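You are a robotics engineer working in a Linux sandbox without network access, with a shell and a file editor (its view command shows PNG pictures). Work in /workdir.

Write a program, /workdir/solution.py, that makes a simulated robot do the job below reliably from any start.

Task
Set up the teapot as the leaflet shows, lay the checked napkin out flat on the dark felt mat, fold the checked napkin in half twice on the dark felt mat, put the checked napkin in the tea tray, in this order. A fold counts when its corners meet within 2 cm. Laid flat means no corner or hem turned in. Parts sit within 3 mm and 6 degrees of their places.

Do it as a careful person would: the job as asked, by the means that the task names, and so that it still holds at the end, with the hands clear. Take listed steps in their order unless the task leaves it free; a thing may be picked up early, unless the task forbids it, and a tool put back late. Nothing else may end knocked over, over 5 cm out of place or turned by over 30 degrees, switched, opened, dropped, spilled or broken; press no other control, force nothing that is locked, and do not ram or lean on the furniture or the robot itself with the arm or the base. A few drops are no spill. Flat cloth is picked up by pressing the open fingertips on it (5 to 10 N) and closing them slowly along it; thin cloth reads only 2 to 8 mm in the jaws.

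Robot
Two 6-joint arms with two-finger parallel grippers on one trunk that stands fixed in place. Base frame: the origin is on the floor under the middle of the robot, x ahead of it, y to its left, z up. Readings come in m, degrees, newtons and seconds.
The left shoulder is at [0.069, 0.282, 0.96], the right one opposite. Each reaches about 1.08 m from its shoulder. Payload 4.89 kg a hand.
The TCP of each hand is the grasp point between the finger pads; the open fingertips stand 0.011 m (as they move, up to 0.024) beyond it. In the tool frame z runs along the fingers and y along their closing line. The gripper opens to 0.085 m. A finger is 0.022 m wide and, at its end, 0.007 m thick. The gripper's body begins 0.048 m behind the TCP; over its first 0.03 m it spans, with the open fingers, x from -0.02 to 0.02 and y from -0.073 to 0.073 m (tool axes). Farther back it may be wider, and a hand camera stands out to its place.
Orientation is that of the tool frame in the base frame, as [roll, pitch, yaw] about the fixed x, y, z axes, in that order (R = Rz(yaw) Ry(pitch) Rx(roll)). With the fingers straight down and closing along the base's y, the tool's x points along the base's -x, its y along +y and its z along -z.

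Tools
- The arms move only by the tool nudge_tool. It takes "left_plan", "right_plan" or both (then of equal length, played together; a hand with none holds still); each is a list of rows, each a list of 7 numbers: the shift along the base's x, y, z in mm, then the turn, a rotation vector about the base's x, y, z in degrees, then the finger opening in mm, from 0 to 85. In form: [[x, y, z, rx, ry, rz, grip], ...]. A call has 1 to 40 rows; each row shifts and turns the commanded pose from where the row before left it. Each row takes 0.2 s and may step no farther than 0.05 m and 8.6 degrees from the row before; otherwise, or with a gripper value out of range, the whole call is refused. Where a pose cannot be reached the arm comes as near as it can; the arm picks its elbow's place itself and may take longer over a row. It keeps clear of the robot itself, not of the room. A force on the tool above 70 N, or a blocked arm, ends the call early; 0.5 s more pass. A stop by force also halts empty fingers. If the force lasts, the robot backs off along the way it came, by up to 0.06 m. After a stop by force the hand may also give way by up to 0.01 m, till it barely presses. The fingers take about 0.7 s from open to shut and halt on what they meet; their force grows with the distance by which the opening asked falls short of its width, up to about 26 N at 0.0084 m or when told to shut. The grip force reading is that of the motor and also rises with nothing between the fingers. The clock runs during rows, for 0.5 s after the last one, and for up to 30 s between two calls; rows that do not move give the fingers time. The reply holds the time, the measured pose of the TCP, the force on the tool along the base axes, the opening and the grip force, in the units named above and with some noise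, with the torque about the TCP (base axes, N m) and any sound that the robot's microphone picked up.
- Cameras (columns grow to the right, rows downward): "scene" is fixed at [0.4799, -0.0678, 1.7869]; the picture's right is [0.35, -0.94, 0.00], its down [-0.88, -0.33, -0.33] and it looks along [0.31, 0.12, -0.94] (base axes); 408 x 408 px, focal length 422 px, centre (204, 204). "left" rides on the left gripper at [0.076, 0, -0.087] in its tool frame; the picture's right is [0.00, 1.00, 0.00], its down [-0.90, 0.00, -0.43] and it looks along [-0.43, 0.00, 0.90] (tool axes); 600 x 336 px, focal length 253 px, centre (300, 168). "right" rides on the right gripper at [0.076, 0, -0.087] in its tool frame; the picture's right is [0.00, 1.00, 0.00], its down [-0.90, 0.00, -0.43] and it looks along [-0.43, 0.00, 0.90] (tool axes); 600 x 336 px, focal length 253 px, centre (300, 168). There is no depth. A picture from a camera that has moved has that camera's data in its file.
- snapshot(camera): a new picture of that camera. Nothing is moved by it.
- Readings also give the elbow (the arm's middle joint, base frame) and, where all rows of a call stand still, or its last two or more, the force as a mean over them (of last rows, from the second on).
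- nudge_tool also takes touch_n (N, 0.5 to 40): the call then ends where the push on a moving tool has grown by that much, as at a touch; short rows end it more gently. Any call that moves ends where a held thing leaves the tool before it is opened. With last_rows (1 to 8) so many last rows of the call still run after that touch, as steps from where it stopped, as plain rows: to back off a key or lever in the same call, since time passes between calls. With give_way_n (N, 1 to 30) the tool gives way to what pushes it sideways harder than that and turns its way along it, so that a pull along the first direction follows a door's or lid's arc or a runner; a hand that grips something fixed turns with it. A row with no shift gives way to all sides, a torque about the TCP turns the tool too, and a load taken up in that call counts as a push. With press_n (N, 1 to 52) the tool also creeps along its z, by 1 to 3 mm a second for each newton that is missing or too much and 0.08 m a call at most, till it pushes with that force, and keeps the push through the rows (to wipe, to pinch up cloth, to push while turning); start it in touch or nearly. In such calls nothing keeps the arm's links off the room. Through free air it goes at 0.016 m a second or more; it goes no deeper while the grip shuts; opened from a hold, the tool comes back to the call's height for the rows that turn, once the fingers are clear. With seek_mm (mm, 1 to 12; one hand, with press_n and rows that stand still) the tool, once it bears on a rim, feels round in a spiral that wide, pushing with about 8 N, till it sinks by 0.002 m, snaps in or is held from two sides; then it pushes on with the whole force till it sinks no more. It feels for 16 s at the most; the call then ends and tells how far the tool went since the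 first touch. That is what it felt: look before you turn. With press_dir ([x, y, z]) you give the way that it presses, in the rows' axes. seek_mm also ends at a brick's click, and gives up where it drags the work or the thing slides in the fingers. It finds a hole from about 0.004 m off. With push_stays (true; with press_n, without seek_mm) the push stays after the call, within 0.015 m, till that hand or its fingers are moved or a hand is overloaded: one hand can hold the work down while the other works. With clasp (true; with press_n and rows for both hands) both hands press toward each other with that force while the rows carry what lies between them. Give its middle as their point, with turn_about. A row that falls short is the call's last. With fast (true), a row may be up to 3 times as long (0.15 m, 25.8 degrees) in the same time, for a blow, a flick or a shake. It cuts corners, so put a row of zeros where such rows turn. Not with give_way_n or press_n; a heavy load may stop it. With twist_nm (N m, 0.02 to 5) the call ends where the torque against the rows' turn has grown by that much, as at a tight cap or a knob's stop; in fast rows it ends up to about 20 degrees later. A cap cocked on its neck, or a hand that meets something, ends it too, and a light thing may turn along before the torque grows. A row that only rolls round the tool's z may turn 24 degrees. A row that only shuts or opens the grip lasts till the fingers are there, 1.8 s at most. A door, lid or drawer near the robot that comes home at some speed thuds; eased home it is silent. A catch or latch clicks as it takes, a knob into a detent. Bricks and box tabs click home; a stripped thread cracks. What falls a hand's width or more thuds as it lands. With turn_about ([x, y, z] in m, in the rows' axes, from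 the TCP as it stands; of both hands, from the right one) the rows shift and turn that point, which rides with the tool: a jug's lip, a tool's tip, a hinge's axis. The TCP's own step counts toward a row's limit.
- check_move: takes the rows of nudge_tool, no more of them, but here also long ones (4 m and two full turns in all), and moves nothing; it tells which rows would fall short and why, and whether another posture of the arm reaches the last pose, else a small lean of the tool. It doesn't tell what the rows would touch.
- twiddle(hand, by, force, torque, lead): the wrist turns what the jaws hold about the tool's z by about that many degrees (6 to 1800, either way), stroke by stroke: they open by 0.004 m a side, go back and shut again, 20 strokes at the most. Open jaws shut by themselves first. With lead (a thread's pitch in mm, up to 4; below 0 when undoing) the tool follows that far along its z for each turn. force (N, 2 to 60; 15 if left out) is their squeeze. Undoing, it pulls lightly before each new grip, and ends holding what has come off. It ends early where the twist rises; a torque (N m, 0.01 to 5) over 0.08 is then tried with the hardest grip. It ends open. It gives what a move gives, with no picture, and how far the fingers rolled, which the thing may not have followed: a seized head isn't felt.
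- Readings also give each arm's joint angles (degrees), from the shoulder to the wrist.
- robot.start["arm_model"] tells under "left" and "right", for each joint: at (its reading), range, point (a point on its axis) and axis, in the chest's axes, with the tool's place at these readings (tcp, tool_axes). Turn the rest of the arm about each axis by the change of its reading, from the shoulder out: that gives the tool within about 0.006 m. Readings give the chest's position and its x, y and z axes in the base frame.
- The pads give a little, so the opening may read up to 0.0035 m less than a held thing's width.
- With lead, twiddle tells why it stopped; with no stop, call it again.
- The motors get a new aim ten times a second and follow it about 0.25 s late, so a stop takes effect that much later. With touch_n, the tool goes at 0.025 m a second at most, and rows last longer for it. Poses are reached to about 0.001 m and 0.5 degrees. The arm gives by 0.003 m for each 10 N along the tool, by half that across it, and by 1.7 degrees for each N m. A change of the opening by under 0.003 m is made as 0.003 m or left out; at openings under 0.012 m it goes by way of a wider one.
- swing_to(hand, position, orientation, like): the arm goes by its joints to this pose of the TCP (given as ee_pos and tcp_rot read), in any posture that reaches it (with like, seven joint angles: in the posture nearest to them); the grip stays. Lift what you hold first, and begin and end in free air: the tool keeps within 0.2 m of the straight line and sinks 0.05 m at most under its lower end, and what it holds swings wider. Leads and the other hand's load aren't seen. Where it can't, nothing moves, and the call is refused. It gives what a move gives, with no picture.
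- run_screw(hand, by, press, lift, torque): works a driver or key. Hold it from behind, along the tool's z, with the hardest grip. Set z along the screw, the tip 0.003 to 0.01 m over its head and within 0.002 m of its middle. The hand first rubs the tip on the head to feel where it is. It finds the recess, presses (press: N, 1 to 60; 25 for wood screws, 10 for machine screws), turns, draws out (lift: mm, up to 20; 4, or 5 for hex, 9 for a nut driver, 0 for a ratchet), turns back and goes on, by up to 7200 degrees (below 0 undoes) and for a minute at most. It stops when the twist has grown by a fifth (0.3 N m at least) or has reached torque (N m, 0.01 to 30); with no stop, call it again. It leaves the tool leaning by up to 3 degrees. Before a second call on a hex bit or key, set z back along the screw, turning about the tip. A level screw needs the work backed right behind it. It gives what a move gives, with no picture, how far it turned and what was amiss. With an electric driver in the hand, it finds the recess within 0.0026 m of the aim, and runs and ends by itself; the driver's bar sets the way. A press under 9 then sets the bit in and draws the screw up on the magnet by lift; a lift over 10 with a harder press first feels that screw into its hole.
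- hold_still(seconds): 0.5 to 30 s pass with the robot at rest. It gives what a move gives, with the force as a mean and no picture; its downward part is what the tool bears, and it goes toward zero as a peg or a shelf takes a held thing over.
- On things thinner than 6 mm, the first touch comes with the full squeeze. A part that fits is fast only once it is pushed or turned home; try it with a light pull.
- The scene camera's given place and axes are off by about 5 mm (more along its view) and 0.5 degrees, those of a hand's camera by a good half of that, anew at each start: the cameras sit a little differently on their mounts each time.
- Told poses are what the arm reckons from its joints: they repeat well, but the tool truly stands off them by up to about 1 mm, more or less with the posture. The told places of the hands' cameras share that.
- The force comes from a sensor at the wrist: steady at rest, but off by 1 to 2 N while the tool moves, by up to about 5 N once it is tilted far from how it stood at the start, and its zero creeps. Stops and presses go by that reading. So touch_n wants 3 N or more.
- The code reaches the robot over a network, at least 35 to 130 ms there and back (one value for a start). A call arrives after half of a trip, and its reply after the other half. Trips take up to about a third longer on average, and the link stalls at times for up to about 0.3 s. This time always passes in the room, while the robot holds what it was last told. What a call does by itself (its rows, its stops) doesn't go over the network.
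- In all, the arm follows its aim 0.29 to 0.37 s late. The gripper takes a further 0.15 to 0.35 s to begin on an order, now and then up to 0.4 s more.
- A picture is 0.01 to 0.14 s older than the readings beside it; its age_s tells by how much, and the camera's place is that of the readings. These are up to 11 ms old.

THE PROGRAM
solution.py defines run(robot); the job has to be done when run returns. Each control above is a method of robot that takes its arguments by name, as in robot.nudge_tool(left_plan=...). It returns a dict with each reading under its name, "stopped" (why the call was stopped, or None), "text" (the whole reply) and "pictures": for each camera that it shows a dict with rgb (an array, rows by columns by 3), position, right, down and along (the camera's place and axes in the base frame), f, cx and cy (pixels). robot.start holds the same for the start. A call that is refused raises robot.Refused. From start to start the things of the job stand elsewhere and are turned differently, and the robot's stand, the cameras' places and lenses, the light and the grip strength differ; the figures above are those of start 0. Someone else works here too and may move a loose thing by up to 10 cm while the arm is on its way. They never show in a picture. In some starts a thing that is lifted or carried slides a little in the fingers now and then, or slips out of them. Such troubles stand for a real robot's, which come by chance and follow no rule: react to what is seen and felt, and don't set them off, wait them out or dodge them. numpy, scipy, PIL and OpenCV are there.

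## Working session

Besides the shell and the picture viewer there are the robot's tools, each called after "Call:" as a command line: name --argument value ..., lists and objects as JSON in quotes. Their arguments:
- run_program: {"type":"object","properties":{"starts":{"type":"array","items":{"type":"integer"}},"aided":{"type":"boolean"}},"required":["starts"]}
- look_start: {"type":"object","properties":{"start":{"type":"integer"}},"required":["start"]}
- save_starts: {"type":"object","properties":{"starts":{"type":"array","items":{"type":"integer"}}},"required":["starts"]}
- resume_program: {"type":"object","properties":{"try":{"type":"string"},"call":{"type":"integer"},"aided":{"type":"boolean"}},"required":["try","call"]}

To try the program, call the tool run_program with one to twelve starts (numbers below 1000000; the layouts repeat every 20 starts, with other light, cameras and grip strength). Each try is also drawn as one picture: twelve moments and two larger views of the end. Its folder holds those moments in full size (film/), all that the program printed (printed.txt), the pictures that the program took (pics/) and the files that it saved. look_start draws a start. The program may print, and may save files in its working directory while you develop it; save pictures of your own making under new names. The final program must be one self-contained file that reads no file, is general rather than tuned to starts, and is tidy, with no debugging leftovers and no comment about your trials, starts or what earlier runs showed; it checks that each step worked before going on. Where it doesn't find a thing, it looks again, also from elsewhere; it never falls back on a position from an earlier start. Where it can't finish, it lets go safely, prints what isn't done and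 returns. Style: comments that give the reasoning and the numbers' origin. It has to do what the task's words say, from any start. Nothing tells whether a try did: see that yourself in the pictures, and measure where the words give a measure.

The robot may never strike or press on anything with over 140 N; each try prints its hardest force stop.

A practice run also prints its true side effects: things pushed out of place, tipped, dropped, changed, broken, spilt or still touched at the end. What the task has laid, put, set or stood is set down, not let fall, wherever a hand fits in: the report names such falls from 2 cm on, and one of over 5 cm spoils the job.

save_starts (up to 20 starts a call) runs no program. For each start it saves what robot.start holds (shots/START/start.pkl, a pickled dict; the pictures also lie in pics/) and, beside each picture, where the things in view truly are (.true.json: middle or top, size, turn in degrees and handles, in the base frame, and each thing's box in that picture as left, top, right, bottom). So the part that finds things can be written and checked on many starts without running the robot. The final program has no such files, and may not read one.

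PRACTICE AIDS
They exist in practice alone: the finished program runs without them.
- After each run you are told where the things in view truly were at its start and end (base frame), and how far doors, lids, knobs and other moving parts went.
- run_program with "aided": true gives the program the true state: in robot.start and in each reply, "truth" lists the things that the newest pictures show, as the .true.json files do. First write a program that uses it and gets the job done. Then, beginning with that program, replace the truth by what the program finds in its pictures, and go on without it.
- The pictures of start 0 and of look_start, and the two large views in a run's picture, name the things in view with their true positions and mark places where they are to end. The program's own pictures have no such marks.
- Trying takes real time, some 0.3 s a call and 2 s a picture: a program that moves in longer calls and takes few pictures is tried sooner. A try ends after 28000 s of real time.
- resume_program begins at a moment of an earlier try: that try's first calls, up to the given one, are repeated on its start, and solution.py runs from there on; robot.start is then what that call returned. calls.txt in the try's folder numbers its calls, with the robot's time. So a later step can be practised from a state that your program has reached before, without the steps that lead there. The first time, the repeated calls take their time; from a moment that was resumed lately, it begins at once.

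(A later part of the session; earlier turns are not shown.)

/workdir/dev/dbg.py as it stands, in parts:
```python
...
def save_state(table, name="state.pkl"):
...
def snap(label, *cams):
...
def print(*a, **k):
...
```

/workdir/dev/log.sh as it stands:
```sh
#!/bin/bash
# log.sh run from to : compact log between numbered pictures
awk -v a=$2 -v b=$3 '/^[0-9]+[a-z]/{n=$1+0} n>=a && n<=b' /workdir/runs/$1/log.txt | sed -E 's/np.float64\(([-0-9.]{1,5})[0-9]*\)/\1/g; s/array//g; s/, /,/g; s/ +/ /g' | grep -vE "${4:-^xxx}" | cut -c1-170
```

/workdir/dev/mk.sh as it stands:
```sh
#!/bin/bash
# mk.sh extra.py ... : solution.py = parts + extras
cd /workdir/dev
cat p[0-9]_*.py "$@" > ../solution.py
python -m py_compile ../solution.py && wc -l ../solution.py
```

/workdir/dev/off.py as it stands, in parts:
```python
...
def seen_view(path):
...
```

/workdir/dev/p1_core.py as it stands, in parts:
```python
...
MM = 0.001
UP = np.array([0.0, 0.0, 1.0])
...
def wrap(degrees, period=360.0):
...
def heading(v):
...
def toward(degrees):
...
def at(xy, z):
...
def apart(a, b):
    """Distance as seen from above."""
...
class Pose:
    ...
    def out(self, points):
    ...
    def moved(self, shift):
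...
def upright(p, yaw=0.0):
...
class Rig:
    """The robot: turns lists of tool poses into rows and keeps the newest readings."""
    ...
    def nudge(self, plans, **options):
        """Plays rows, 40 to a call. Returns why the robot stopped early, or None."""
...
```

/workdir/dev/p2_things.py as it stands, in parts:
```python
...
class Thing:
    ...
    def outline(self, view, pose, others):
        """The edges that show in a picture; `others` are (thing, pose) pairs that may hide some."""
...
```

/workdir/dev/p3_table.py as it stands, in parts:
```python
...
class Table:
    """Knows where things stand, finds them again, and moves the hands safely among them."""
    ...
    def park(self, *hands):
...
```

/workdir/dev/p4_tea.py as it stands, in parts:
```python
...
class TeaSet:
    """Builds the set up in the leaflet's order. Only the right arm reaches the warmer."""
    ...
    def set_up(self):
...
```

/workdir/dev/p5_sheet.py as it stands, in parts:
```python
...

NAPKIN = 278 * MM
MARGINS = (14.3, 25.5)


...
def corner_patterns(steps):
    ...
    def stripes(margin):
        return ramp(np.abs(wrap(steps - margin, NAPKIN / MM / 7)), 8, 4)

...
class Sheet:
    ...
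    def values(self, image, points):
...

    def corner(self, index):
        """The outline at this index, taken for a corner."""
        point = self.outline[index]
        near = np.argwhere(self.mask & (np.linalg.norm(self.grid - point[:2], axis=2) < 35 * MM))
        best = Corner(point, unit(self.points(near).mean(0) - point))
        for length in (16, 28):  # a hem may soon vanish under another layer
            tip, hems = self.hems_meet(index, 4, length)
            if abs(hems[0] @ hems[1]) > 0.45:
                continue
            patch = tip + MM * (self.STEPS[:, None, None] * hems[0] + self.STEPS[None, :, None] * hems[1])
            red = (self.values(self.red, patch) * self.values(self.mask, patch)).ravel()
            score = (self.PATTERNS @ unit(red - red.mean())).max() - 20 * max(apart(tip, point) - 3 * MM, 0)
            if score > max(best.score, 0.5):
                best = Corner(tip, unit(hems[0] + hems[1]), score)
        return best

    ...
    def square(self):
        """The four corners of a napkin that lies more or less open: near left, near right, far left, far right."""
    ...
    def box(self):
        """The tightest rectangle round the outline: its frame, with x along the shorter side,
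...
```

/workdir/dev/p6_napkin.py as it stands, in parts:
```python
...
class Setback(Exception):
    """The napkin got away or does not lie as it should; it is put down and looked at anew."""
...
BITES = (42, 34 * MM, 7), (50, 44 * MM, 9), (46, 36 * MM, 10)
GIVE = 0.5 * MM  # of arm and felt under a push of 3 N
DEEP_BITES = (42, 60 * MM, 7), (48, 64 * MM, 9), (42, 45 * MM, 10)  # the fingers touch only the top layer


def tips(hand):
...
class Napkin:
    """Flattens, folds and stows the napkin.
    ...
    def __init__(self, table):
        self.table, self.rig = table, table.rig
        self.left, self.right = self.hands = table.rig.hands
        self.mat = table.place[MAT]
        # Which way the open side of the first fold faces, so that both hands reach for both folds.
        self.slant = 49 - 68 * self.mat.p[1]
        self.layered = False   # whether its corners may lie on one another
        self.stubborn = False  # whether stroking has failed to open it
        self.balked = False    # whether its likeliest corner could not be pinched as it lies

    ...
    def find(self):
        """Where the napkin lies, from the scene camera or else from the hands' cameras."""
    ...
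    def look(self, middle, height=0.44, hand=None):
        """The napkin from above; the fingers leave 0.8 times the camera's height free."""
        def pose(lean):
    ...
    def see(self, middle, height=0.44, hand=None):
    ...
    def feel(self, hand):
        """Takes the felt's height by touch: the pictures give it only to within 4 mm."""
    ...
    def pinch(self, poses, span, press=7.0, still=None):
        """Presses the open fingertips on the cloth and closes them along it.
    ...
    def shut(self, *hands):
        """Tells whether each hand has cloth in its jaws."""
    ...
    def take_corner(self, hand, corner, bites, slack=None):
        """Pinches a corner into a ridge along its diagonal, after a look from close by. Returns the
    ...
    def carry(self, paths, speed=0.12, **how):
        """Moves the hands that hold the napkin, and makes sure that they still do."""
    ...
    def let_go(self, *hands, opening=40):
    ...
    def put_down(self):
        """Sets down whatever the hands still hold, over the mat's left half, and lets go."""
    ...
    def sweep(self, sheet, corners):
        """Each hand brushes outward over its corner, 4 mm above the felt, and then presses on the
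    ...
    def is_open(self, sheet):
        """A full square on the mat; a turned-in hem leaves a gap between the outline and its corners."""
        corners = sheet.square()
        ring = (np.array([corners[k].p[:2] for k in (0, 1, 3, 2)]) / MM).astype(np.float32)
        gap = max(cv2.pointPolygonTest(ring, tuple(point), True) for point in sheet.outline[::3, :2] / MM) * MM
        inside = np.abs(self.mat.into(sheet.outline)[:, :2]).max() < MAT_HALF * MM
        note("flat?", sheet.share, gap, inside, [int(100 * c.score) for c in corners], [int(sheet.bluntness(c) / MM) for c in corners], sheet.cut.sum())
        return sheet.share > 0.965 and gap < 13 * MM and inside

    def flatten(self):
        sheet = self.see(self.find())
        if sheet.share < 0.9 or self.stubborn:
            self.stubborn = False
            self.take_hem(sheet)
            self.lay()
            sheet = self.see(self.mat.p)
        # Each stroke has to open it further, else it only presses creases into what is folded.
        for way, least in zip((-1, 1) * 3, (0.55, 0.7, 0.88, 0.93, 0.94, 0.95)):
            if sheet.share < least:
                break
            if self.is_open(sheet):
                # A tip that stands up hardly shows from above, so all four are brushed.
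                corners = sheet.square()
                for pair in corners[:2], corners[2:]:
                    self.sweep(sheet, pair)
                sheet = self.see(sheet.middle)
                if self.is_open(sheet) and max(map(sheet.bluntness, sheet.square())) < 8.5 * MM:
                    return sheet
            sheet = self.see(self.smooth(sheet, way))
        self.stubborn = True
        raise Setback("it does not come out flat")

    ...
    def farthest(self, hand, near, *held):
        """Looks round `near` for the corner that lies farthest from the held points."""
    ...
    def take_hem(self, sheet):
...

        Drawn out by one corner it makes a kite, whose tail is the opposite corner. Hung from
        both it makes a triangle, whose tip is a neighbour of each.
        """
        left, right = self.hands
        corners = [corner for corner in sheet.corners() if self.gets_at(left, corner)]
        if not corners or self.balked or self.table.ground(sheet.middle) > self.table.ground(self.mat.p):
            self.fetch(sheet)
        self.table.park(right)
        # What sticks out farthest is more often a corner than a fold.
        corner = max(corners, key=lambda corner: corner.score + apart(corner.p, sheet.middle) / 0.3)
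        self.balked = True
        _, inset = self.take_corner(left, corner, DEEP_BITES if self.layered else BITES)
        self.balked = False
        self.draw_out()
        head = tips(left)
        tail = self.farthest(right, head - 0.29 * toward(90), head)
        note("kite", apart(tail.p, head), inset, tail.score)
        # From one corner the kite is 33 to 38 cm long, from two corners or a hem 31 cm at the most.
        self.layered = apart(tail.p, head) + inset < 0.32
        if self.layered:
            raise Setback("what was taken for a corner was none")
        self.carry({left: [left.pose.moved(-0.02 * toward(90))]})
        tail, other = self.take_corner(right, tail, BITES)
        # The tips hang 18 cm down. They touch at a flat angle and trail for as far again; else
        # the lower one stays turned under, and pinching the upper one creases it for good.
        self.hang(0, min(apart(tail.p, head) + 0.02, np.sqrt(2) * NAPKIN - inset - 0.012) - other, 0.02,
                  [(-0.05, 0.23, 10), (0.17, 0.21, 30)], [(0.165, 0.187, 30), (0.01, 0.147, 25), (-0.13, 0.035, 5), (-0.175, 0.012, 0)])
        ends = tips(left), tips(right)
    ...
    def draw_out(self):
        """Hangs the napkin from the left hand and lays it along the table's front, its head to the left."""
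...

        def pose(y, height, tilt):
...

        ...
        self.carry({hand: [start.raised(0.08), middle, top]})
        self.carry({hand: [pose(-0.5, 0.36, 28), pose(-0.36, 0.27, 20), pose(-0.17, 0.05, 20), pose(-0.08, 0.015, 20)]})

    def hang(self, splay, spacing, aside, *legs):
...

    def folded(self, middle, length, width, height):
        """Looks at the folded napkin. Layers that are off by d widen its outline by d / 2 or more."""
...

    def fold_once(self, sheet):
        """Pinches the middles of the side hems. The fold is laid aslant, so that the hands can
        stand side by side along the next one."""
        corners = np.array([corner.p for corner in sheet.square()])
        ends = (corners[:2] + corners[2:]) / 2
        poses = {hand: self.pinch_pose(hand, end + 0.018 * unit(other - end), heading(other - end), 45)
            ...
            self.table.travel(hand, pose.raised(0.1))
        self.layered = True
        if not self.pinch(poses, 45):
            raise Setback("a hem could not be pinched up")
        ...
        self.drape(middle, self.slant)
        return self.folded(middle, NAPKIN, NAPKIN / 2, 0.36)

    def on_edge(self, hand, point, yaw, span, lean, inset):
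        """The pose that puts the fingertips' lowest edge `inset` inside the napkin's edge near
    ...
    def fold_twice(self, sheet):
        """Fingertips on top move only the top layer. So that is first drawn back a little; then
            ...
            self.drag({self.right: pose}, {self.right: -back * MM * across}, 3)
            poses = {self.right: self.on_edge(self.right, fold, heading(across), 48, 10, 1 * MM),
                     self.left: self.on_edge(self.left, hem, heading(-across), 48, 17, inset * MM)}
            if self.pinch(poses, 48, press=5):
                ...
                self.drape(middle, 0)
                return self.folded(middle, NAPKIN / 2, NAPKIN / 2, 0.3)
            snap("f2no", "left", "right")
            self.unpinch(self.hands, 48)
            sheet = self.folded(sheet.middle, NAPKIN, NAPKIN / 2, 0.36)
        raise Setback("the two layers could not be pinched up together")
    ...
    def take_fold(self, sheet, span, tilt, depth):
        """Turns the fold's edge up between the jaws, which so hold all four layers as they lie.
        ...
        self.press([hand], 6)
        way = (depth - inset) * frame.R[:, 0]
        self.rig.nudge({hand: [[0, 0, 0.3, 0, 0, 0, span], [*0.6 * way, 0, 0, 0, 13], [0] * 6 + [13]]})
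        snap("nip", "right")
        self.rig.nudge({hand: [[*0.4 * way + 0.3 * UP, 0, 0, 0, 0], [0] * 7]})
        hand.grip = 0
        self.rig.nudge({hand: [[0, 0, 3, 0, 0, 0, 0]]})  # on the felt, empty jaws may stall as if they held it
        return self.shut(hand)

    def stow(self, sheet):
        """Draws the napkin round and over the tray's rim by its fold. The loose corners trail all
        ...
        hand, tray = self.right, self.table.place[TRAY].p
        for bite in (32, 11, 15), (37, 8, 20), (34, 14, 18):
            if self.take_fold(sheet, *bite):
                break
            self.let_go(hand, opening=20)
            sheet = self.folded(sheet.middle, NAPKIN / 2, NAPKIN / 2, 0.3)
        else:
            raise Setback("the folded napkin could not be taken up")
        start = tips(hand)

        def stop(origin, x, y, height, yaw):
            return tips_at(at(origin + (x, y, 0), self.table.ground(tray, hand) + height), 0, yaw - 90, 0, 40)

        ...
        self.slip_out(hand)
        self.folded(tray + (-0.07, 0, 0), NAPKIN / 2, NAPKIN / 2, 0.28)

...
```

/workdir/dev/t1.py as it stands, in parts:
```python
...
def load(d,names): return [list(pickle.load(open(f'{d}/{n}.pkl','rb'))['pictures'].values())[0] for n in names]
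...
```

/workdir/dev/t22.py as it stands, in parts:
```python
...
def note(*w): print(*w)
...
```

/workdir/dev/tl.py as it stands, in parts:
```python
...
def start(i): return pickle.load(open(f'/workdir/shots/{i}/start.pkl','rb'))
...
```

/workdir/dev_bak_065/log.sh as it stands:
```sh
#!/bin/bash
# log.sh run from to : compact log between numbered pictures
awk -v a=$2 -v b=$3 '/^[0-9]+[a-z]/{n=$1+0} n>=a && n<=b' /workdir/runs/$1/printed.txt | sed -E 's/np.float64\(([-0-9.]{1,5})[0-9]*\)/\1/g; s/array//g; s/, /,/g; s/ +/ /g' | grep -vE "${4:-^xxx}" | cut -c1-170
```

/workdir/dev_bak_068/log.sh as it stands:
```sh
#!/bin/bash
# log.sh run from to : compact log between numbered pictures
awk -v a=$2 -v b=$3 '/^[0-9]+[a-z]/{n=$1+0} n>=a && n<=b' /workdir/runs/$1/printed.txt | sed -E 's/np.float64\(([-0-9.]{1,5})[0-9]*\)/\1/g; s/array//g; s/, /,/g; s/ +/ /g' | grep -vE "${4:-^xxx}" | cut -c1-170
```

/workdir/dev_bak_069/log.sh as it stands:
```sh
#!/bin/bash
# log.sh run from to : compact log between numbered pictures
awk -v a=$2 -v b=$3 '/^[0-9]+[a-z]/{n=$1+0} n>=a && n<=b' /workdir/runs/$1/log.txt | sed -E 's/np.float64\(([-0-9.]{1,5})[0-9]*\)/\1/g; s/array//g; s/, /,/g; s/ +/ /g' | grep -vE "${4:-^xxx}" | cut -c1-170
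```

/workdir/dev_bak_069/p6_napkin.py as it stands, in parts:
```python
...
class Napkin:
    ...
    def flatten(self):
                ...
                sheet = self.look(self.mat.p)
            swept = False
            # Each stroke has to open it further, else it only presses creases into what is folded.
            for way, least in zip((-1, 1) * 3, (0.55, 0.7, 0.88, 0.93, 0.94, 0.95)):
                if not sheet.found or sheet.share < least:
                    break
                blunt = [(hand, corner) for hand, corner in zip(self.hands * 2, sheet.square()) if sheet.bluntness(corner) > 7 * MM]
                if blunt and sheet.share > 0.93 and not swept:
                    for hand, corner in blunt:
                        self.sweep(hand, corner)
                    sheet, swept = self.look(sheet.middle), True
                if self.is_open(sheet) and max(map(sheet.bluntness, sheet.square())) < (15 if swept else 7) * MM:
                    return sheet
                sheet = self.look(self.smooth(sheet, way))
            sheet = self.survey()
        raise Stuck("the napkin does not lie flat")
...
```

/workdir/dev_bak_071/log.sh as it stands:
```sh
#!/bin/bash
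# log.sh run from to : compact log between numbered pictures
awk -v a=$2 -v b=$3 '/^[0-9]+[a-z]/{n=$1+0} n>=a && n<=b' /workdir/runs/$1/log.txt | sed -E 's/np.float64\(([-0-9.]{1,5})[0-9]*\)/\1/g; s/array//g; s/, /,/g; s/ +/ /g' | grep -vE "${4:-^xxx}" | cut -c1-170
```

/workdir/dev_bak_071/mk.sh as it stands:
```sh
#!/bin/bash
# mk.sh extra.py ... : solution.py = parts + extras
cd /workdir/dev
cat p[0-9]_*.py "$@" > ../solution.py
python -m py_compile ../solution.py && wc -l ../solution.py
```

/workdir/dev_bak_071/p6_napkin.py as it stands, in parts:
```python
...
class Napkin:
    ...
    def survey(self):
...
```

```bash
cd /workdir/dev; python f3.py 072; python f2.py 072
```

```text
072/30#19  D 13 nearLow nearTop farLow farTop [4. 4. 0.] [-8.  1.  0.] [ 4. -5.  1.] [-0. -1.  7.]  pre [ 8. -2.  5.] [ 4. -3.  6.]
072/31#39  D 16 nearLow nearTop farLow farTop [6. 3. 2.] [-6.  2.  0.] [8. 1. 4.] [-6. -7.  5.]  pre [ 2. -5.  3.] [-6. -0.  1.]
072/34#19  D 10 nearLow nearTop farLow farTop [-2.  0.  0.] [2. 0. 1.] [ 4. -3.  1.] [-4.  3.  4.]  pre [-6.  3. -1.] [-1. -1.  1.]
072/36#19  D 16 nearLow nearTop farLow farTop [-0.  9.  0.] [-4. -2. -1.] [ 4. -2.  3.] [ 0. -6.  6.]  pre [6. 1. 5.] [-2. -3.  1.]
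072/37#18  D 11 nearLow nearTop farLow farTop [2. 7. 1.] [-2. -3.  0.] [ 4. -3.  2.] [-2. -1.  8.]  pre [ 6. -3.  1.] [-2. -1.  6.]
072/38#37  D 18 nearLow nearTop farLow farTop [2. 9. 2.] [-4.  6.  0.] [ 4. -9.  1.] [-2. -5. 12.]  pre [ 9. -5. 13.] [-4. -5. 12.]
072/39#18  D 14 nearLow nearTop farLow farTop [3. 7. 1.] [-5.  2.  0.] [ 2. -6.  1.] [ 0. -4.  9.]  pre [ 9. -5. 11.] [ 5. -1.  4.]
072/42#24  D 14 nearLow nearTop farLow farTop [2. 6. 0.] [-4. -0.  0.] [ 3. -2.  0.] [-1. -2. 11.]  pre [ 6. -1.  1.] [ 1. -3.  8.]
072/49#20  D 12 nearLow nearTop farLow farTop [2. 6. 0.] [-4.  2.  0.] [ 4. -4.  3.] [-2. -4.  4.]  pre [ 7. -0.  4.] [ 2. -3.  1.]
[[ 1.9  5.8  0.7]
 [-3.9  1.   0. ]
 [ 3.9 -3.7  1.8]
 [-1.9 -3.   7.3]]
[[2.2 2.7 0.8]
 [2.7 2.5 0.5]
 [1.4 2.7 1.2]
 [2.  2.9 2.7]]
072/30 19 f2 (prot0,prot,dlow,dtop) [(1, 3, 12, 15), (2, 2, -19, -16)] edge [-2.8135 -2.0592 -1.47 ('2.5', '28.8') [0.1441 0.148 ] 
072/31 39 f2 (prot0,prot,dlow,dtop) [(0, 0, 15, 18), (2, 4, -18, -17)] edge [-1.4684 -1.0236 -0.66 ('2.5', '23.8') [0.141 0.149] 0.
072/32 19 f2 (prot0,prot,dlow,dtop) [(1, 2, 14, 16), (2, 2, -20, -18)] edge [0.1557 0.5954 1.7174] ('2.9', '29.0') [0.143  0.1443] 
072/34 19 f2 (prot0,prot,dlow,dtop) [(0, 0, 12, 11), (-3, -3, -16, -19)] edge [-0.8776 -0.4241  1.34 ('5.5', '5.2') [0.1424 0.1474] 
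072/36 19 f2 (prot0,prot,dlow,dtop) [(2, 3, 14, 13), (-1, 0, -17, -16)] edge [-1.4857 -1.1642 -0.88 ('2.8', '31.7') [0.1426 0.1549] 
072/37 18 f2 (prot0,prot,dlow,dtop) [(0, 1, 14, 14), (1, 2, -17, -15)] edge [-0.8132 -0.4521 -0.07 ('3.1', '33.2') [0.1431 0.1496] 
072/38 37 f2 (prot0,prot,dlow,dtop) [(3, 4, 17, 14), (3, 4, -15, -13)] edge [-1.1886 -0.7303  0.21 ('4.1', '7.3') [0.1428 0.1537] 
072/39 18 f2 (prot0,prot,dlow,dtop) [(0, 1, 12, 14), (4, 5, -16, -16)] edge [-0.5891 -0.2479  0.34 ('2.7', '35.8') [0.1422 0.1518] 
072/42 24 f2 (prot0,prot,dlow,dtop) [(0, 2, 12, 13), (-1, 0, -16, -15)] edge [-0.2497  0.1295  1.11 ('3.5', '29.7') [0.1418 0.147 ] 
072/44 23 f2 (prot0,prot,dlow,dtop) [(1, 3, 11, 13), (3, 4, -15, -14)] edge [0.1449 0.7453 1.0706] ('4.0', '19.6') 
072/49 20 f2 (prot0,prot,dlow,dtop) [(0, 2, 13, 15), (0, 0, -18, -17)] edge [-0.0103  0.46    1.18 ('3.6', '21.8') [0.145  0.1452] 
```

```bash
cd /workdir/dev; ./log.sh 072_start34 22 24 | cut -c1-200; grep -h "^shut" ../runs/07[12]_start*/log.txt | sed -E "s/np.float64\(([-0-9.]+)\)/\1/g" | tr -d "[]'" | sed 's/shut //' | tr ')' '\n' | grep -E "[0-9]" | tr -d '(' | sed 's/^, //' | awk -F', ' '{printf "%.1f/%.0f ", $2,$3}' | tr ' ' '\n' | sort -n | tr '\n' ' '
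```

```text
22look t 639.0 open 0.27 top 0.758 K [[905,-39,745],[906,-42,745],[899,-36,748],[900,-39,744]] near 5.0 all 10.0
folded? [0.1424 0.1474] 0.257 88.738 [ 0.834 -0.1054 0.7461]
23nip t 650.2 open 0.27 K [[905,-39,745],[906,-42,745],[900,-36,748],[900,-39,744]] tips [[420,451,987],[774,-84,750]] w [16.0,14.4]
shut [('right',11.6,22.6)]
lost stopped in row 4 (right hand): the held thing left the tool; the commanded pose is now the measured one [16.0,0.0]
starting on the napkin again: the napkin slipped
24look t 671.9 open 0.27 top 0.763 K [[905,-39,746],[906,-42,746],[894,-34,748],[900,-39,744]] near 9.0 all 15.0
0.0/0 0.0/12 0.0/21 0.0/29 0.0/35 1.1/15 1.5/20 1.5/24 1.5/24 1.5/25 1.5/25 1.5/25 1.5/26 1.5/29 1.5/31 1.5/36 1.5/39 1.6/1 1.6/20 1.6/27 1.6/28 1.6/28 1.6/30 1.6/32 1.6/32 1.6/32 1.6/36 1.6/36 1.6/36 1.6/36 1.6/37 1.6/38 1.6/39 1.6/39 1.6/39 1.7/24 1.7/29 1.7/34 1.7/34 1.7/34 1.7/44 1.7/44 1.7/44 1.9/10 1.9/11 1.9/11 1.9/15 1.9/17 1.9/21 1.9/21 1.9/24 1.9/24 1.9/24 1.9/24 1.9/24 1.9/25 1.9/26 1.9/26 1.9/26 1.9/27 1.9/28 1.9/28 1.9/29 1.9/29 1.9/29 1.9/29 1.9/29 1.9/29 1.9/29 1.9/29 1.9/29 1.9/29 1.9/3 1.9/5 1.9/8 2.0/10 2.0/10 2.0/11 2.0/12 2.0/13 2.0/14 2.0/14 2.0/15 2.0/16 2.0/16 2.0/16 2.0/17 2.0/18 2.0/20 2.0/20 2.0/21 2.0/22 2.0/22 2.0/22 2.0/23 2.0/23 2.0/25 2.0/25 2.0/25 2.0/26 2.0/26 2.0/26 2.0/26 2.0/26 2.0/26 2.0/27 2.0/27 2.0/27 2.0/27 2.0/27 2.0/27 2.0/27 2.0/27 2.0/28 2.0/28 2.0/29 2.0/29 2.0/3 2.0/30 2.0/30 2.0/30 2.0/31 2.0/32 2.0/33 2.0/33 2.0/34 2.0/34 2.0/34 2.0/35 2.0/35 2.0/35 2.0/35 2.0/35 2.0/36 2.0/36 2.0/36 2.0/36 2.0/36 2.0/36 2.0/36 2.0/36 2.0/36 2.0/36 2.0/36 2.0/36 2.0/36 2.0/37 2.0/37 2.0/37 2.0/39 2.0/39 2.0/39 2.0/39 2.0/39 2.0/44 2.0/44 2.0/5 2.0/6 2.0/6 2.0/7 2.0/7 2.0/7 2.0/9 2.1/10 2.1/12 2.1/19 2.1/19 2.1/20 2.1/20 2.1/20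 2.1/20 2.1/20 2.1/20 2.1/20 2.1/24 2.1/24 2.1/25 2.1/25 2.1/25 2.1/27 2.1/27 2.1/27 2.1/28 2.1/28 2.1/28 2.1/28 2.1/37 2.1/38 2.1/38 2.1/38 2.1/38 2.1/39 2.1/39 2.1/39 2.1/39 2.1/6 2.2/20 2.2/30 2.2/31 2.2/31 2.2/31 2.2/32 2.2/32 2.2/7 2.3/10 2.3/10 2.3/10 2.3/13 2.3/20 2.3/26 2.3/28 2.3/39 2.3/39 2.3/4 2.3/6 2.3/6 2.3/7 2.4/17 2.4/2 2.4/21 2.4/22 2.4/24 2.4/25 2.4/26 2.4/29 2.4/36 2.4/37 2.4/4 2.4/4 2.4/4 2.4/4 2.4/4 2.4/4 2.4/6 2.4/8 2.4/9 2.5/24 2.5/24 2.5/29 2.5/29 2.5/4 2.5/8 2.5/8 2.5/9 2.7/26 2.7/36 2.7/38 2.8/12 2.8/26 2.8/27 2.8/28 2.8/32 2.8/4 2.9/24 2.9/29 2.9/4 2.9/8 3.0/4 3.0/5 3.1/29 3.1/33 3.1/5 3.1/8 3.2/10 3.2/20 3.2/39 3.2/4 3.2/7 3.2/8 3.2/9 3.2/9 3.3/35 3.3/6 3.3/9 3.5/30 3.6/2 3.6/22 3.6/23 3.7/26 3.7/32 3.7/39 3.7/4 3.9/4 3.9/5 3.9/6 4.0/10 4.0/20 4.0/4 4.1/7 4.1/8 4.4/3 4.4/4 5.1/2 5.1/4 5.1/4 5.2/4 5.5/5 5.8/6 6.2/4 7.5/2 7.6/5 8.2/6 9.6/18 10.3/32 11.3/27 11.6/22 11.6/23 11.7/17 12.4/25 
```

```bash
cd /workdir/runs; for d in 071_start* 072_start*; do echo -n "$d: "; awk '/^TEA DONE/{exit} /^take/{printf "%s%s ", substr($2,1,4), substr($3,1,1)} /^measure.*None/{printf "[None %s] ", $2} /^sits/{n++} END{print " sits", n}' $d/log.txt; done; sed -n 1,40p 072_start25/log.txt | cut -c1-200
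```

```text
071_start0: tealg tealr warmc teapl teapr teai teapl  sits 6
071_start21: tealg tealr warmc teapl teapr teai teapl  sits 6
071_start22: tealg tealr warmc teapl teapr teai teapl  sits 6
071_start23: [None tealight] tealg tealr warmc teapr teai teapl  sits 6
071_start24: tealg tealr warmc teapr teapr teapr teai teapl  sits 6
071_start26: tealg teapl tealr tealr warmc teapr teai teapl  sits 6
071_start27: tealg tealr warmc teapl teapr teai teapl  sits 6
071_start29: tealg tealr warmc teapr teai teapl  sits 6
071_start32: tealg tealr warmc [None teapot] teapr teai teapl  sits 6
071_start33: tealg tealr warmc teapl teapr teai teapl  sits 6
071_start35: tealg tealr warmc warmc teapl teapr teai teapl  sits 7
071_start8: tealg tealr warmc teapl teapr teai teapl  sits 6
072_start25: tealg tealr warmc warmc teapr teapr teai teapl  sits 7
072_start30: tealg tealr warmc teapr teai teapl  sits 6
072_start31: tealg tealr warmc teapr teapr teai teapl  sits 6
072_start32: tealg tealr warmc teapr teapr teai teapl teapl  sits 7
072_start34: tealg tealr warmc teapr teai teapl  sits 6
072_start36: tealg tealr warmc teapl teapr teai teapl  sits 6
072_start37: tealg tealr [None warmer] warmc teapl teapr teai teai teapl  sits 6
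072_start38: [None tealight] tealg tealr warmc teapr teai teapl  sits 6
072_start39: tealg tealr warmc teapl teapr teai teapl  sits 6
072_start42: tealg tealr warmc teapl teapr teai teapl  sits 6
072_start44: tealg tealr warmc teapr teapr teapr teai teapl  sits 6
072_start49: tealg tealr warmc teapr teai teapl  sits 6
cal left 0.972 [ 0.0021 -0.0003 -0.0014] [array([ 0.8268, -0.0302,  0.7414]), array([ 0.827 , -0.0302,  0.7415])] -0.074 0.069
cal right 0.983 [ 0.0021 -0.0001 -0.0027] [array([ 0.8269, -0.0297,  0.7419]), array([ 0.827 , -0.0305,  0.7415])] -0.048 0.04
measure warmer [ 0.9707 -0.3602  0.7465] 0.0 0.256 0.914
warmer [ 0.9709 -0.3603  0.7464] -0.075 [0.5673 0.1924]
measure tealight glass [ 0.6968 -0.1544  0.7434] -0.116 5.67 0.573
take tealight glass right 22.589 0 45.2 None
refit tealight glass [ 0.3683  0.0917 -0.9478] [-0.0331 -0.0565  0.    ] 0.788
refit tealight glass [ 0.0749  0.1107 -0.2198] [0.8515 0.0032 0.    ] 0.864
follow warmer [-0.0286  0.1158  0.    ] 0.121 0.896
insert tealight glass gap 0.691 tilt 0.18 slack 0.011
refit tealight glass [-0.6355  0.524   0.2762] [ 0.0344  0.6715 -0.    ] 0.838
sits tealight glass [-0.3336  0.5092  0.967 ] 0 0.672
measure tealight [ 0.7275 -0.0837  0.7429] -0.002 0.713 0.825
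take tealight right 11.806 5 37.1 None
refit tealight [0.3065 0.2992 0.1686] [0.7445 0.4612 0.    ] 0.869
refit tealight [ 0.0654  0.0373 -0.2027] [-0.1169  0.8593 -0.    ] 1.0
follow warmer [0.0172 0.2156 0.    ] 0.096 0.86
insert tealight gap 1.328 tilt 0.138 slack 0.04
refit tealight [-0.5533  0.1693 -1.7735] [-0.2384 -0.0313 -0.    ] 0.937
sits tealight [ 0.0386  0.1158 -0.4485] 0 0.24
measure warmer cross [0.7787 0.0586 0.7428] 89.465 0.268 1.0
take warmer cross right -0.535 0 3.9 None
refit warmer cross [ 0.6666 -0.034   0.023 ] [ 0.3636  0.7677 -0.5257] 1.0
refit warmer cross [-0.1968 -2.992  -1.4965] [ 0.046  -0.1001  0.665 ] 0.913
follow warmer [0.0436 0.1648 0.    ] 0.248 0.883
insert warmer cross gap 8.439 tilt 0.716 slack 0.004
refit warmer cross [-0.0317 -2.9686 -7.4496] [ 0.1705  0.0505 -0.2748] 0.905
follow warmer [0.0722 0.0487 0.    ] 0.173 0.935
insert warmer cross gap 1.348 tilt 1.425 slack 0.003
refit warmer cross [0.0876 4.6839 5.0685] [ 0.4541 -0.2267 -0.0035] 0.901
sits warmer cross [0.102  4.2773 6.4155] 0.029 0.508
refit warmer cross [-0.2545  1.7823  1.5908] [-0.7573  0.8137  0.0249] 0.854
take warmer cross right -0.023 0 3.9 None
refit warmer cross [ 0.6333 -0.2146 -0.1543] [1.0192 0.8824 0.4839] 0.862
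refit warmer cross [ 0.0406  0.0182 -0.1482] [ 0.3505  0.0321 -0.1013] 0.897
follow warmer [-0.1175 -0.0959  0.    ] -0.023 0.91
insert warmer cross gap 0.905 tilt 0.259 slack 0.034
refit warmer cross [-0.0627  1.0812 -0.9467] [-0.0719  1.1974 -0.362 ] 0.864
sits warmer cross [-0.0458  1.4626 -0.1321] 0.516 1.2
measure teapot [0.9259 0.0195 0.7438] -105.643 0.624 0.923
```

```bash
cd /workdir; cp -r dev dev_bak_072; cd dev; python - <<'EOF'
import re
def sub(path, old, new):
    s=open(path).read(); assert s.count(old)==1,(path,old[:50],s.count(old)); open(path,'w').write(s.replace(old,new))
p='p5_sheet.py'
sub(p,'''NAPKIN = 278 * MM
''','''NAPKIN = 278 * MM
PITCH = NAPKIN / 7
''')
sub(p,"wrap(steps - margin, NAPKIN / MM / 7)","wrap(steps - margin, PITCH / MM)")
open(p,'a').write('''
    def stripes(self, origin, yaw):
        """How far from `origin` the stripes run, toward `yaw` and to the left of that, give or take
        whole pitches; and how clear they are there: 0.33 to 0.37 on smooth cloth."""
        steps = np.arange(10, 86, 1.5) * MM
        grid = np.stack(np.meshgrid(steps, steps, 0, indexing="ij"), -1)[:, :, 0]
        window = np.sqrt(np.outer(*[np.hanning(len(steps))] * 2))
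        waves = []
        for turn in range(-12, 13, 2):
            red = self.values(self.red, upright(origin, yaw + turn).out(grid))
            red = (red - np.average(red, weights=window)) * window
            waves.append([red.sum(1), red.sum(0)] @ np.exp(2j * np.pi * steps / PITCH) / np.linalg.norm(red) / len(steps))
        best = max(waves, key=lambda wave: np.abs(wave).sum())
        return np.angle(best) / (2 * np.pi) * PITCH % PITCH, np.abs(best).min()

    def margins(self):
        """How far the outer stripes of an open napkin run from its right and from its far hem."""
        frame = self.box()[0]
        frame = upright(np.mean([corner.p for corner in self.square()], axis=0), wrap(frame.yaw, 90) + 90)
        found = self.stripes(frame.out((-1.5 * PITCH, -1.5 * PITCH, 0)), frame.yaw)[0]  # two pitches in from that corner
        note("margins", found / MM)
        return np.where(found < np.mean(MARGINS) * MM, *MARGINS) * MM

    def shortfall(self, outward, margins):
        """How far the top layer of a twice folded napkin ends short of the others, at the corner
        that points about `outward`. Cream does not show on cream, so it goes by the stripes."""
        yaw = outward + wrap(self.box()[0].yaw - outward + 45, 90)
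        reach = self.outline @ toward(yaw)
        near = self.outline[reach > reach.max() - 0.025]
        tip = at(sum(way * (near @ way).max() for way in (toward(yaw - 45), toward(yaw + 45))), self.z)
        found, clearness = self.stripes(tip, yaw + 135)
        short = (found - margins + 8 * MM) % PITCH - 8 * MM
        note("short", short / MM, clearness)
        return np.linalg.norm(np.maximum(short, 0)) if clearness > 0.28 else np.inf
''')

p='p6_napkin.py'
sub(p,'''        self.layered = False   # whether its corners may lie on one another
''','''        self.margins = None    # of the stripes at the corner that ends on top
''')
sub(p,'''        return sheet.share > 0.965 and gap < 13 * MM and inside
''','''        return sheet.share > 0.955 and gap < 13 * MM and inside
''')
sub(p,'''        # Each stroke has to open it further, else it only presses creases into what is folded.
        for way, least in zip((-1, 1) * 3, (0.55, 0.7, 0.88, 0.93, 0.94, 0.95)):
            if sheet.share < least:
                break
            if self.is_open(sheet):
                # A tip that stands up hardly shows from above, so all four are brushed.
                corners = sheet.square()
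                for pair in corners[:2], corners[2:]:
                    self.sweep(sheet, pair)
                sheet = self.see(sheet.middle)
                if self.is_open(sheet) and max(map(sheet.bluntness, sheet.square())) < 8.5 * MM:
                    return sheet
            sheet''','''        swept = False
        # Each stroke has to open it further, else it only presses creases into what is folded.
        for way, least in zip((-1, 1) * 4, (0.55, 0.7, 0.88, 0.92, 0.93, 0.94, 0.95, 0.95)):
            if sheet.share < least:
                break
            # A tip that stands up hardly shows from above, so all four are brushed once in any case.
            if self.is_open(sheet) and not (swept and sheet.pointed()):
                corners, swept = sheet.square(), True
                for pair in corners[:2], corners[2:]:
                    self.sweep(sheet, pair)
                sheet = self.see(sheet.middle)
            if self.is_open(sheet) and sheet.pointed():
                return sheet
            sheet''')
sub('p5_sheet.py','''    def corner(self, index):''','''    def pointed(self):
        """Whether an open napkin shows all four tips. Blur and curl take up to 8 mm off one."""
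        return max(map(self.bluntness, self.square())) < 8.5 * MM

    def corner(self, index):''')
s=open(p).read()
a=s.index("        self.table.park(right)\n        # What sticks out"); b=s.index("        self.carry({left: [left.pose.moved(-0.02")
s=s[:a]+'''        if sheet.share > 0.9 * 4 * np.prod(sheet.box()[1]) / NAPKIN ** 2 and sheet.share < 0.6:
            # Still neatly folded, and both folds leave loose corners ahead on the left.
            tail, bites = max(corners, key=lambda corner: corner.p @ toward(70)), DEEP_BITES
        else:
            # What sticks out farthest is more often a corner than a fold.
            tail, bites = max(corners, key=lambda corner: corner.score + apart(corner.p, sheet.middle) / 0.3), BITES
        for _ in range(5):
            self.table.park(right)
            self.balked = True
            _, inset = self.take_corner(left, tail, bites)
            self.balked = False
            self.draw_out()
            head = tips(left)
            tail, bites = self.farthest(right, head - 0.29 * toward(90), head), BITES
            note("kite", apart(tail.p, head), inset, tail.score)
            # From one corner the kite is 33 to 38 cm long, from two corners or a hem 31 cm at the
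            # most. Its tail is a corner all the same, so that is the one to try next.
            if apart(tail.p, head) + inset > 0.32:
                break
            self.let_go(left)
        else:
            raise Setback("what was taken for a corner was none")
'''+s[b:]
open(p,'w').write(s)
sub(p,'''        self.carry({hand: [pose(-0.5, 0.36, 28), pose(-0.36, 0.27, 20), pose(-0.17, 0.05, 20), pose(-0.08, 0.015, 20)]})
''','''        # Down at 35 degrees: any steeper, and the tail gets turned under as it meets the table.
        self.carry({hand: [pose(-0.5, 0.36, 28), pose(-0.36, 0.27, 20), pose(-0.01, 0.015, 20)]})
''')
sub(p,'''        self.layered = True
        if not self.pinch(poses, 45):''','''        if not self.pinch(poses, 45):''')
sub(p,'''        corners = np.array([corner.p for corner in sheet.square()])
        ends =''','''        self.margins = sheet.margins()
        corners = np.array([corner.p for corner in sheet.square()])
        ends =''')
s=open(p).read()
a=s.index("    def folded("); b=s.index("    def fold_once(")
s=s[:a]+'''    def folded(self, middle, height, width, length, play):
        """Looks at the folded napkin. Its outline shows 3 mm larger than it is; layers that are
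        off by d widen it by d / 2 or more."""
        sheet = self.look(middle, height)
        if not sheet.found or sheet.cut.any():
            sheet = self.see(self.find())
        frame, half = sheet.box()
        note("folded?", half * 2, sheet.share, frame.yaw, frame.p)
        if np.abs(2 * half - (width, length) - 3 * MM).max() > play or sheet.share < 0.93 * length * width / NAPKIN ** 2:
            raise Setback("the corners do not meet")
        return sheet

    def halved(self, middle):
        return self.folded(middle, 0.36, NAPKIN / 2, NAPKIN, 9 * MM)

    def quartered(self, middle, outward, limit):
        """`outward`: where its loose corners point. They lie up to 7 mm farther apart than the
        stripes tell, as a tip may curl or stand up."""
        sheet = self.folded(middle, 0.29, NAPKIN / 2, NAPKIN / 2, 15 * MM)
        if sheet.shortfall(outward, self.margins) > limit:
            raise Setback("the top layer falls short")
        return sheet

'''+s[b:]
s=s.replace("return self.folded(middle, NAPKIN, NAPKIN / 2, 0.36)","return self.halved(middle)")
s=s.replace("sheet = self.folded(sheet.middle, NAPKIN, NAPKIN / 2, 0.36)","sheet = self.halved(sheet.middle)")
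s=s.replace("return self.folded(middle, NAPKIN / 2, NAPKIN / 2, 0.3)","return self.quartered(middle, 45, 16 * MM)")
s=s.replace("sheet = self.folded(sheet.middle, NAPKIN / 2, NAPKIN / 2, 0.3)","sheet = self.quartered(sheet.middle, 45, 16 * MM)")
s=s.replace("self.folded(tray + (-0.07, 0, 0), NAPKIN / 2, NAPKIN / 2, 0.28)","self.quartered(tray + (-0.07, 0, 0), 135, 13.5 * MM)")
open(p,'w').write(s)
sub(p,'''            poses = {self.right: self.on_edge(self.right, fold, heading(across), 48, 10, 1 * MM),
''','''            # The upper half tends to land skewed to the right; 2 mm more of it on that side evens it out.
            poses = {self.right: self.on_edge(self.right, fold + 2 * MM * np.cross(UP, across), heading(across), 48, 10, 1 * MM),
''')
sub(p,'''        return self.shut(hand)

    def stow''','''        return self.shut(hand) and 1.8 < hand.opening < 8  # less is the top layer alone, more is a jam

    def stow''')
EOF
grep -n "layered\|self.folded" p6_napkin.py
cat > q5.py <<'EOF'
from off import *
import off
for s,a,b,c in [(30,13,22,25),(31,33,42,0),(32,14,22,25),(36,14,22,25),(37,13,21,24),(49,15,23,26),(39,13,21,24),(42,19,27,30),(38,32,40,45)]:
    print(s); m=seen_view(f'072_start{s}/{a}look')[0].margins()
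    print(seen_view(f'072_start{s}/{b}look')[0].shortfall(45,m))
    if c: print(seen_view(f'072_start{s}/{c}look')[0].shortfall(135,m))
EOF
python q5.py | tr '\n' ' ' | sed -E 's/ ([0-9]{2}) margins/\n\1 margins/g'
```

```text
479:        return self.folded(middle, 0.36, NAPKIN / 2, NAPKIN, 9 * MM)
484:        sheet = self.folded(middle, 0.29, NAPKIN / 2, NAPKIN / 2, 15 * MM)
30 margins [13.9538 16.1084] short [5.0113 6.2309] 0.34618107826845806 0.00799612321066202 short [3.0867 5.1784] 0.34739372325631884 0.006028511703256916
31 margins [23.8247 17.2387] short [ 9.8809 10.7058] 0.3564599521765749 0.014568733068285657
32 margins [14.9013 18.6238] short [4.7339 5.5601] 0.3448442934528639 0.007302362117876112 short [4.5608 3.275 ] 0.3468480928788648 0.005614834797553495
36 margins [23.9693 28.2939] short [ 3.9806 15.1627] 0.3515624928865832 0.015676484103221925 short [ 4.6154 11.27  ] 0.35313788066575386 0.012178507749613293
37 margins [14.384  16.1513] short [4.3364 7.8125] 0.34743711240814606 0.008935304954311947 short [13.7826 10.648 ] 0.27244119389767085 inf
49 margins [24.1286 30.385 ] short [ 5.5369 11.4161] 0.3569224902121373 0.012687930381218706 short [12.9101 10.9969] 0.3189398070477325 0.016958825450670262
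39 margins [12.7148 17.5455] short [4.2227 9.3834] 0.3552560936488002 0.010289813264953028 short [3.3125 7.4911] 0.3479064606921189 0.008190826276465446
42 margins [13.8278 15.4895] short [4.7009 6.9838] 0.3490367428111492 0.00841852771429453 short [3.7949 5.4945] 0.3479894348990161 0.006677619338197333
38 margins [14.9606 17.5995] short [ 3.2627 13.5711] 0.35096631652955035 0.013957827149835228 short [ 1.8927 -0.1164] 0.31316708534035353 0.0018926523248595194 
```

```bash
cd /workdir/dev; cat > q6.py <<'EOF'
from off import *
import glob
R=[]
for f in sorted(glob.glob('/workdir/runs/07[12]_start*/*look.pkl')):
    if pickle.load(open(f,'rb'))['t']['lies_open']>0.975:
        sh,t=seen_view(f[len('/workdir/runs/'):-4]); fr=sh.box()[0]; yaw=wrap(fr.yaw,90)+90
        r=[]
        for c in (np.mean([k.p for k in sh.square()],axis=0),sh.middle,fr.p):
            o=sh.stripes(upright(c,yaw).out((-1.5*PITCH,-1.5*PITCH,0)),yaw)[0]/MM
            r.append(o)
        m=np.where(r[1]<19.9,14.3,25.5); R.append(np.array(r)-m)
R=np.array(R); print(len(R)); print(R.mean(0)); print(R.min(0)); print(R.max(0))
EOF
python q6.py
```

```text
104
[[-0.7133  3.3044]
 [-0.3327  1.0153]
 [-0.7981  2.2494]]
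[[-9.4173 -1.12  ]
 [-3.5687 -3.1033]
 [-5.1313 -2.1135]]
[[ 2.8592 10.5533]
 [ 3.6909 10.3807]
 [ 3.5484  7.9353]]
```

```bash
cd /workdir/dev; sed -i 's/        m=np.where(r\[1\]<19.9,14.3,25.5); R.append(np.array(r)-m)/        m=np.where(r[1]<19.9,14.3,25.5); R.append(np.array(r)-m)\n        if np.abs(r[1]-m).max()>3: print(f[14:],np.round(r,1).tolist(),round(sh.share,3))/' q6.py; python q6.py
```

```text
071_start0/14look.pkl [[13.0, 18.1], [11.1, 15.3], [12.1, 15.2]] 0.96
071_start22/32look.pkl [[11.4, 19.0], [14.9, 17.9], [15.3, 19.9]] 0.935
071_start23/44look.pkl [[26.4, 28.8], [29.2, 27.1], [28.7, 28.7]] 0.969
071_start24/18look.pkl [[26.8, 36.1], [27.1, 35.9], [26.3, 33.4]] 0.896
071_start26/30look.pkl [[14.6, 13.2], [14.8, 11.2], [15.0, 12.4]] 0.969
071_start35/27look.pkl [[4.9, 17.2], [10.7, 14.4], [13.4, 12.2]] 0.965
104
[[-0.7133  3.3044]
 [-0.3327  1.0153]
 [-0.7981  2.2494]]
[[-9.4173 -1.12  ]
 [-3.5687 -3.1033]
 [-5.1313 -2.1135]]
[[ 2.8592 10.5533]
 [ 3.6909 10.3807]
 [ 3.5484  7.9353]]
```

```bash
cd /workdir/dev; python - <<'EOF'
def sub(path, old, new):
    s=open(path).read(); assert s.count(old)==1,(path,old[:50],s.count(old)); open(path,'w').write(s.replace(old,new))
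sub('p5_sheet.py','''        frame = self.box()[0]
        frame = upright(np.mean([corner.p for corner in self.square()], axis=0), wrap(frame.yaw, 90) + 90)
''','''        frame = upright(self.middle, wrap(self.box()[0].yaw, 90) + 90)
''')
p='p6_napkin.py'
sub(p,'''        way = (depth - inset) * frame.R[:, 0]
        self.rig.nudge({hand: [[0, 0, 0.3, 0, 0, 0, span], [*0.6 * way, 0, 0, 0, 13], [0] * 6 + [13]]})
        snap("nip", "right")
        self.rig.nudge({hand: [[*0.4 * way + 0.3 * UP, 0, 0, 0, 0], [0] * 7]})
''','''        way = (depth - inset) / span * frame.R[:, 0]  # for each millimetre that the jaws close
        widths = np.linspace(span, 13, (span - 13) // 4 + 1)
        self.rig.nudge({hand: [[0, 0, 0.3, 0, 0, 0, span], *([*(span - widths[1]) * way, 0, 0, 0, width] for width in widths[1:]), [0] * 6 + [13]]})
        snap("nip", "right")
        self.rig.nudge({hand: [[*13 * way + 0.3 * UP, 0, 0, 0, 0], [0] * 7]})
''')
sub(p,'''        for bite in (32, 11, 15), (37, 8, 20), (34, 14, 18):
            if self.take_fold(sheet, *bite):
''','''        for nip in NIPS:
            note("NIP", nip)
            if self.take_fold(sheet, *nip):
''')
sub(p,'''        start = tips(hand)

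        def stop(''','''        start = tips(hand)
        snap("shut", "right")

        def stop(''')
sub(p,'''  # the fingers touch only the top layer
''','''  # the fingers touch only the top layer
NIPS = (32, 11, 15), (37, 8, 20), (34, 14, 18)
''')
EOF
cat > e10.py <<'EOF'
class TimeUp(Exception): pass
_nudge = Rig.nudge
LIMIT = 1900
def _limited(self, plans, **o):
    if self.reading["time_s"] > LIMIT: raise TimeUp()
    return _nudge(self, plans, **o)
Rig.nudge = _limited
def run(robot):
    import traceback
    global NIPS
    rig = Rig(robot); table = Table(rig)
    V = [(32, 11, 15), (28, 12, 20), (34, 10, 26)]
    k = int(abs(robot.start["pictures"]["scene"]["position"][0]) * 1e4)
    try:
        table.survey()
        TeaSet(table).set_up()
        save_state(table)
        print("TEA DONE", rig.reading["time_s"])
        n = Napkin(table)
        for hand in n.hands: n.feel(hand)
        while True:
            try:
                sheet = n.fold_twice(n.fold_once(n.flatten()))
                k += 1; NIPS = V[k % 3], (34, 10, 26), (37, 8, 20)
                n.stow(sheet)
                print("ALL DONE", rig.reading["time_s"])
            except Setback as setback:
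                print("starting on the napkin again:", setback)
                n.put_down()
    except (Stuck, TimeUp) as e:
        print("STUCK", repr(e))
    except Exception:
        print(traceback.format_exc())
EOF
./mk.sh dbg.py e10.py; cat f6.py; sed -n '/def take_hem/,/def fetch/p' p6_napkin.py
```

```text
2204 ../solution.py
from off import *
import lib; lib.snap=lambda *a:None
for c in (0.07,-0.03,-0.13):
    f,table=fake(c); n=Napkin(table); L,R=table.rig.hands
    for t in PARTS: table.place[t]=upright(table.place[WARMER].p+(0,0,0.05 if t is POT else 0),-90)
    put(f,L,table.parked(L),85); put(f,R,table.parked(R),85)
    for h in (L,R): n.feel(h); table.level[h]=0.743
    report(f,table,'feel')
    class Sh:
        middle=n.mat.p+(0.02,0,0)
        def tip(s,c): return c
    for sx in (-1,1):
        n.sweep(Sh(),[Sh.middle+(sx*0.139,0.139,0),Sh.middle+(sx*0.139,-0.139,0)]); report(f,table,'sweep%d'%sx)
    put(f,L,tips_at((0.75,0.2,0.8),0,-90)); put(f,R,tips_at((0.75,-0.1,0.8),0,90)); n.holds=lambda h:True
    n.hang(0,0.3,0.02,[(-0.05, 0.23, 10), (0.17, 0.21, 30)], [(0.165, 0.187, 30), (0.01, 0.147, 25), (-0.13, 0.035, 5), (-0.175, 0.012, 0)]); report(f,table,'tri')
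    def take_hem(self, sheet):
        """Gets two neighbouring corners of a crumpled napkin into the hands.

        Drawn out by one corner it makes a kite, whose tail is the opposite corner. Hung from
        both it makes a triangle, whose tip is a neighbour of each.
        """
        left, right = self.hands
        corners = [corner for corner in sheet.corners() if self.gets_at(left, corner)]
        if not corners or self.balked or self.table.ground(sheet.middle) > self.table.ground(self.mat.p):
            self.fetch(sheet)
        if sheet.share > 0.9 * 4 * np.prod(sheet.box()[1]) / NAPKIN ** 2 and sheet.share < 0.6:
            # Still neatly folded, and both folds leave loose corners ahead on the left.
            tail, bites = max(corners, key=lambda corner: corner.p @ toward(70)), DEEP_BITES
        else:
            # What sticks out farthest is more often a corner than a fold.
            tail, bites = max(corners, key=lambda corner: corner.score + apart(corner.p, sheet.middle) / 0.3), BITES
        for _ in range(5):
            self.table.park(right)
            self.balked = True
            _, inset = self.take_corner(left, tail, bites)
            self.balked = False
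            self.draw_out()
            head = tips(left)
            tail, bites = self.farthest(right, head - 0.29 * toward(90), head), BITES
            note("kite", apart(tail.p, head), inset, tail.score)
            # From one corner the kite is 33 to 38 cm long, from two corners or a hem 31 cm at the
            # most. Its tail is a corner all the same, so that is the one to try next.
            if apart(tail.p, head) + inset > 0.32:
                break
            self.let_go(left)
        else:
            raise Setback("what was taken for a corner was none")
        self.carry({left: [left.pose.moved(-0.02 * toward(90))]})
        tail, other = self.take_corner(right, tail, BITES)
        # The tips hang 18 cm down. They touch at a flat angle and trail for as far again; else
        # the lower one stays turned under, and pinching the upper one creases it for good.
        self.hang(0, min(apart(tail.p, head) + 0.02, np.sqrt(2) * NAPKIN - inset - 0.012) - other, 0.02,
                  [(-0.05, 0.23, 10), (0.17, 0.21, 30)], [(0.165, 0.187, 30), (0.01, 0.147, 25), (-0.13, 0.035, 5), (-0.175, 0.012, 0)])
        ends = tips(left), tips(right)
        self.let_go(left)
        tip = self.farthest(left, np.mean(ends, axis=0) + 0.13 * toward(0), *ends)
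        note("tip", apart(tip.p, ends[1]), apart(tip.p, ends[0]), tip.score)
        if apart(tip.p, ends[1]) < 0.19:
            raise Setback("it did not open into a triangle")
        self.carry({right: [right.pose.moved(0.015 * unit(at(tip.p - ends[1], 0)))]})
        self.take_corner(left, tip, BITES[1:] * 2, ends[1] - tip.p)

    def fetch(self, sheet):
```

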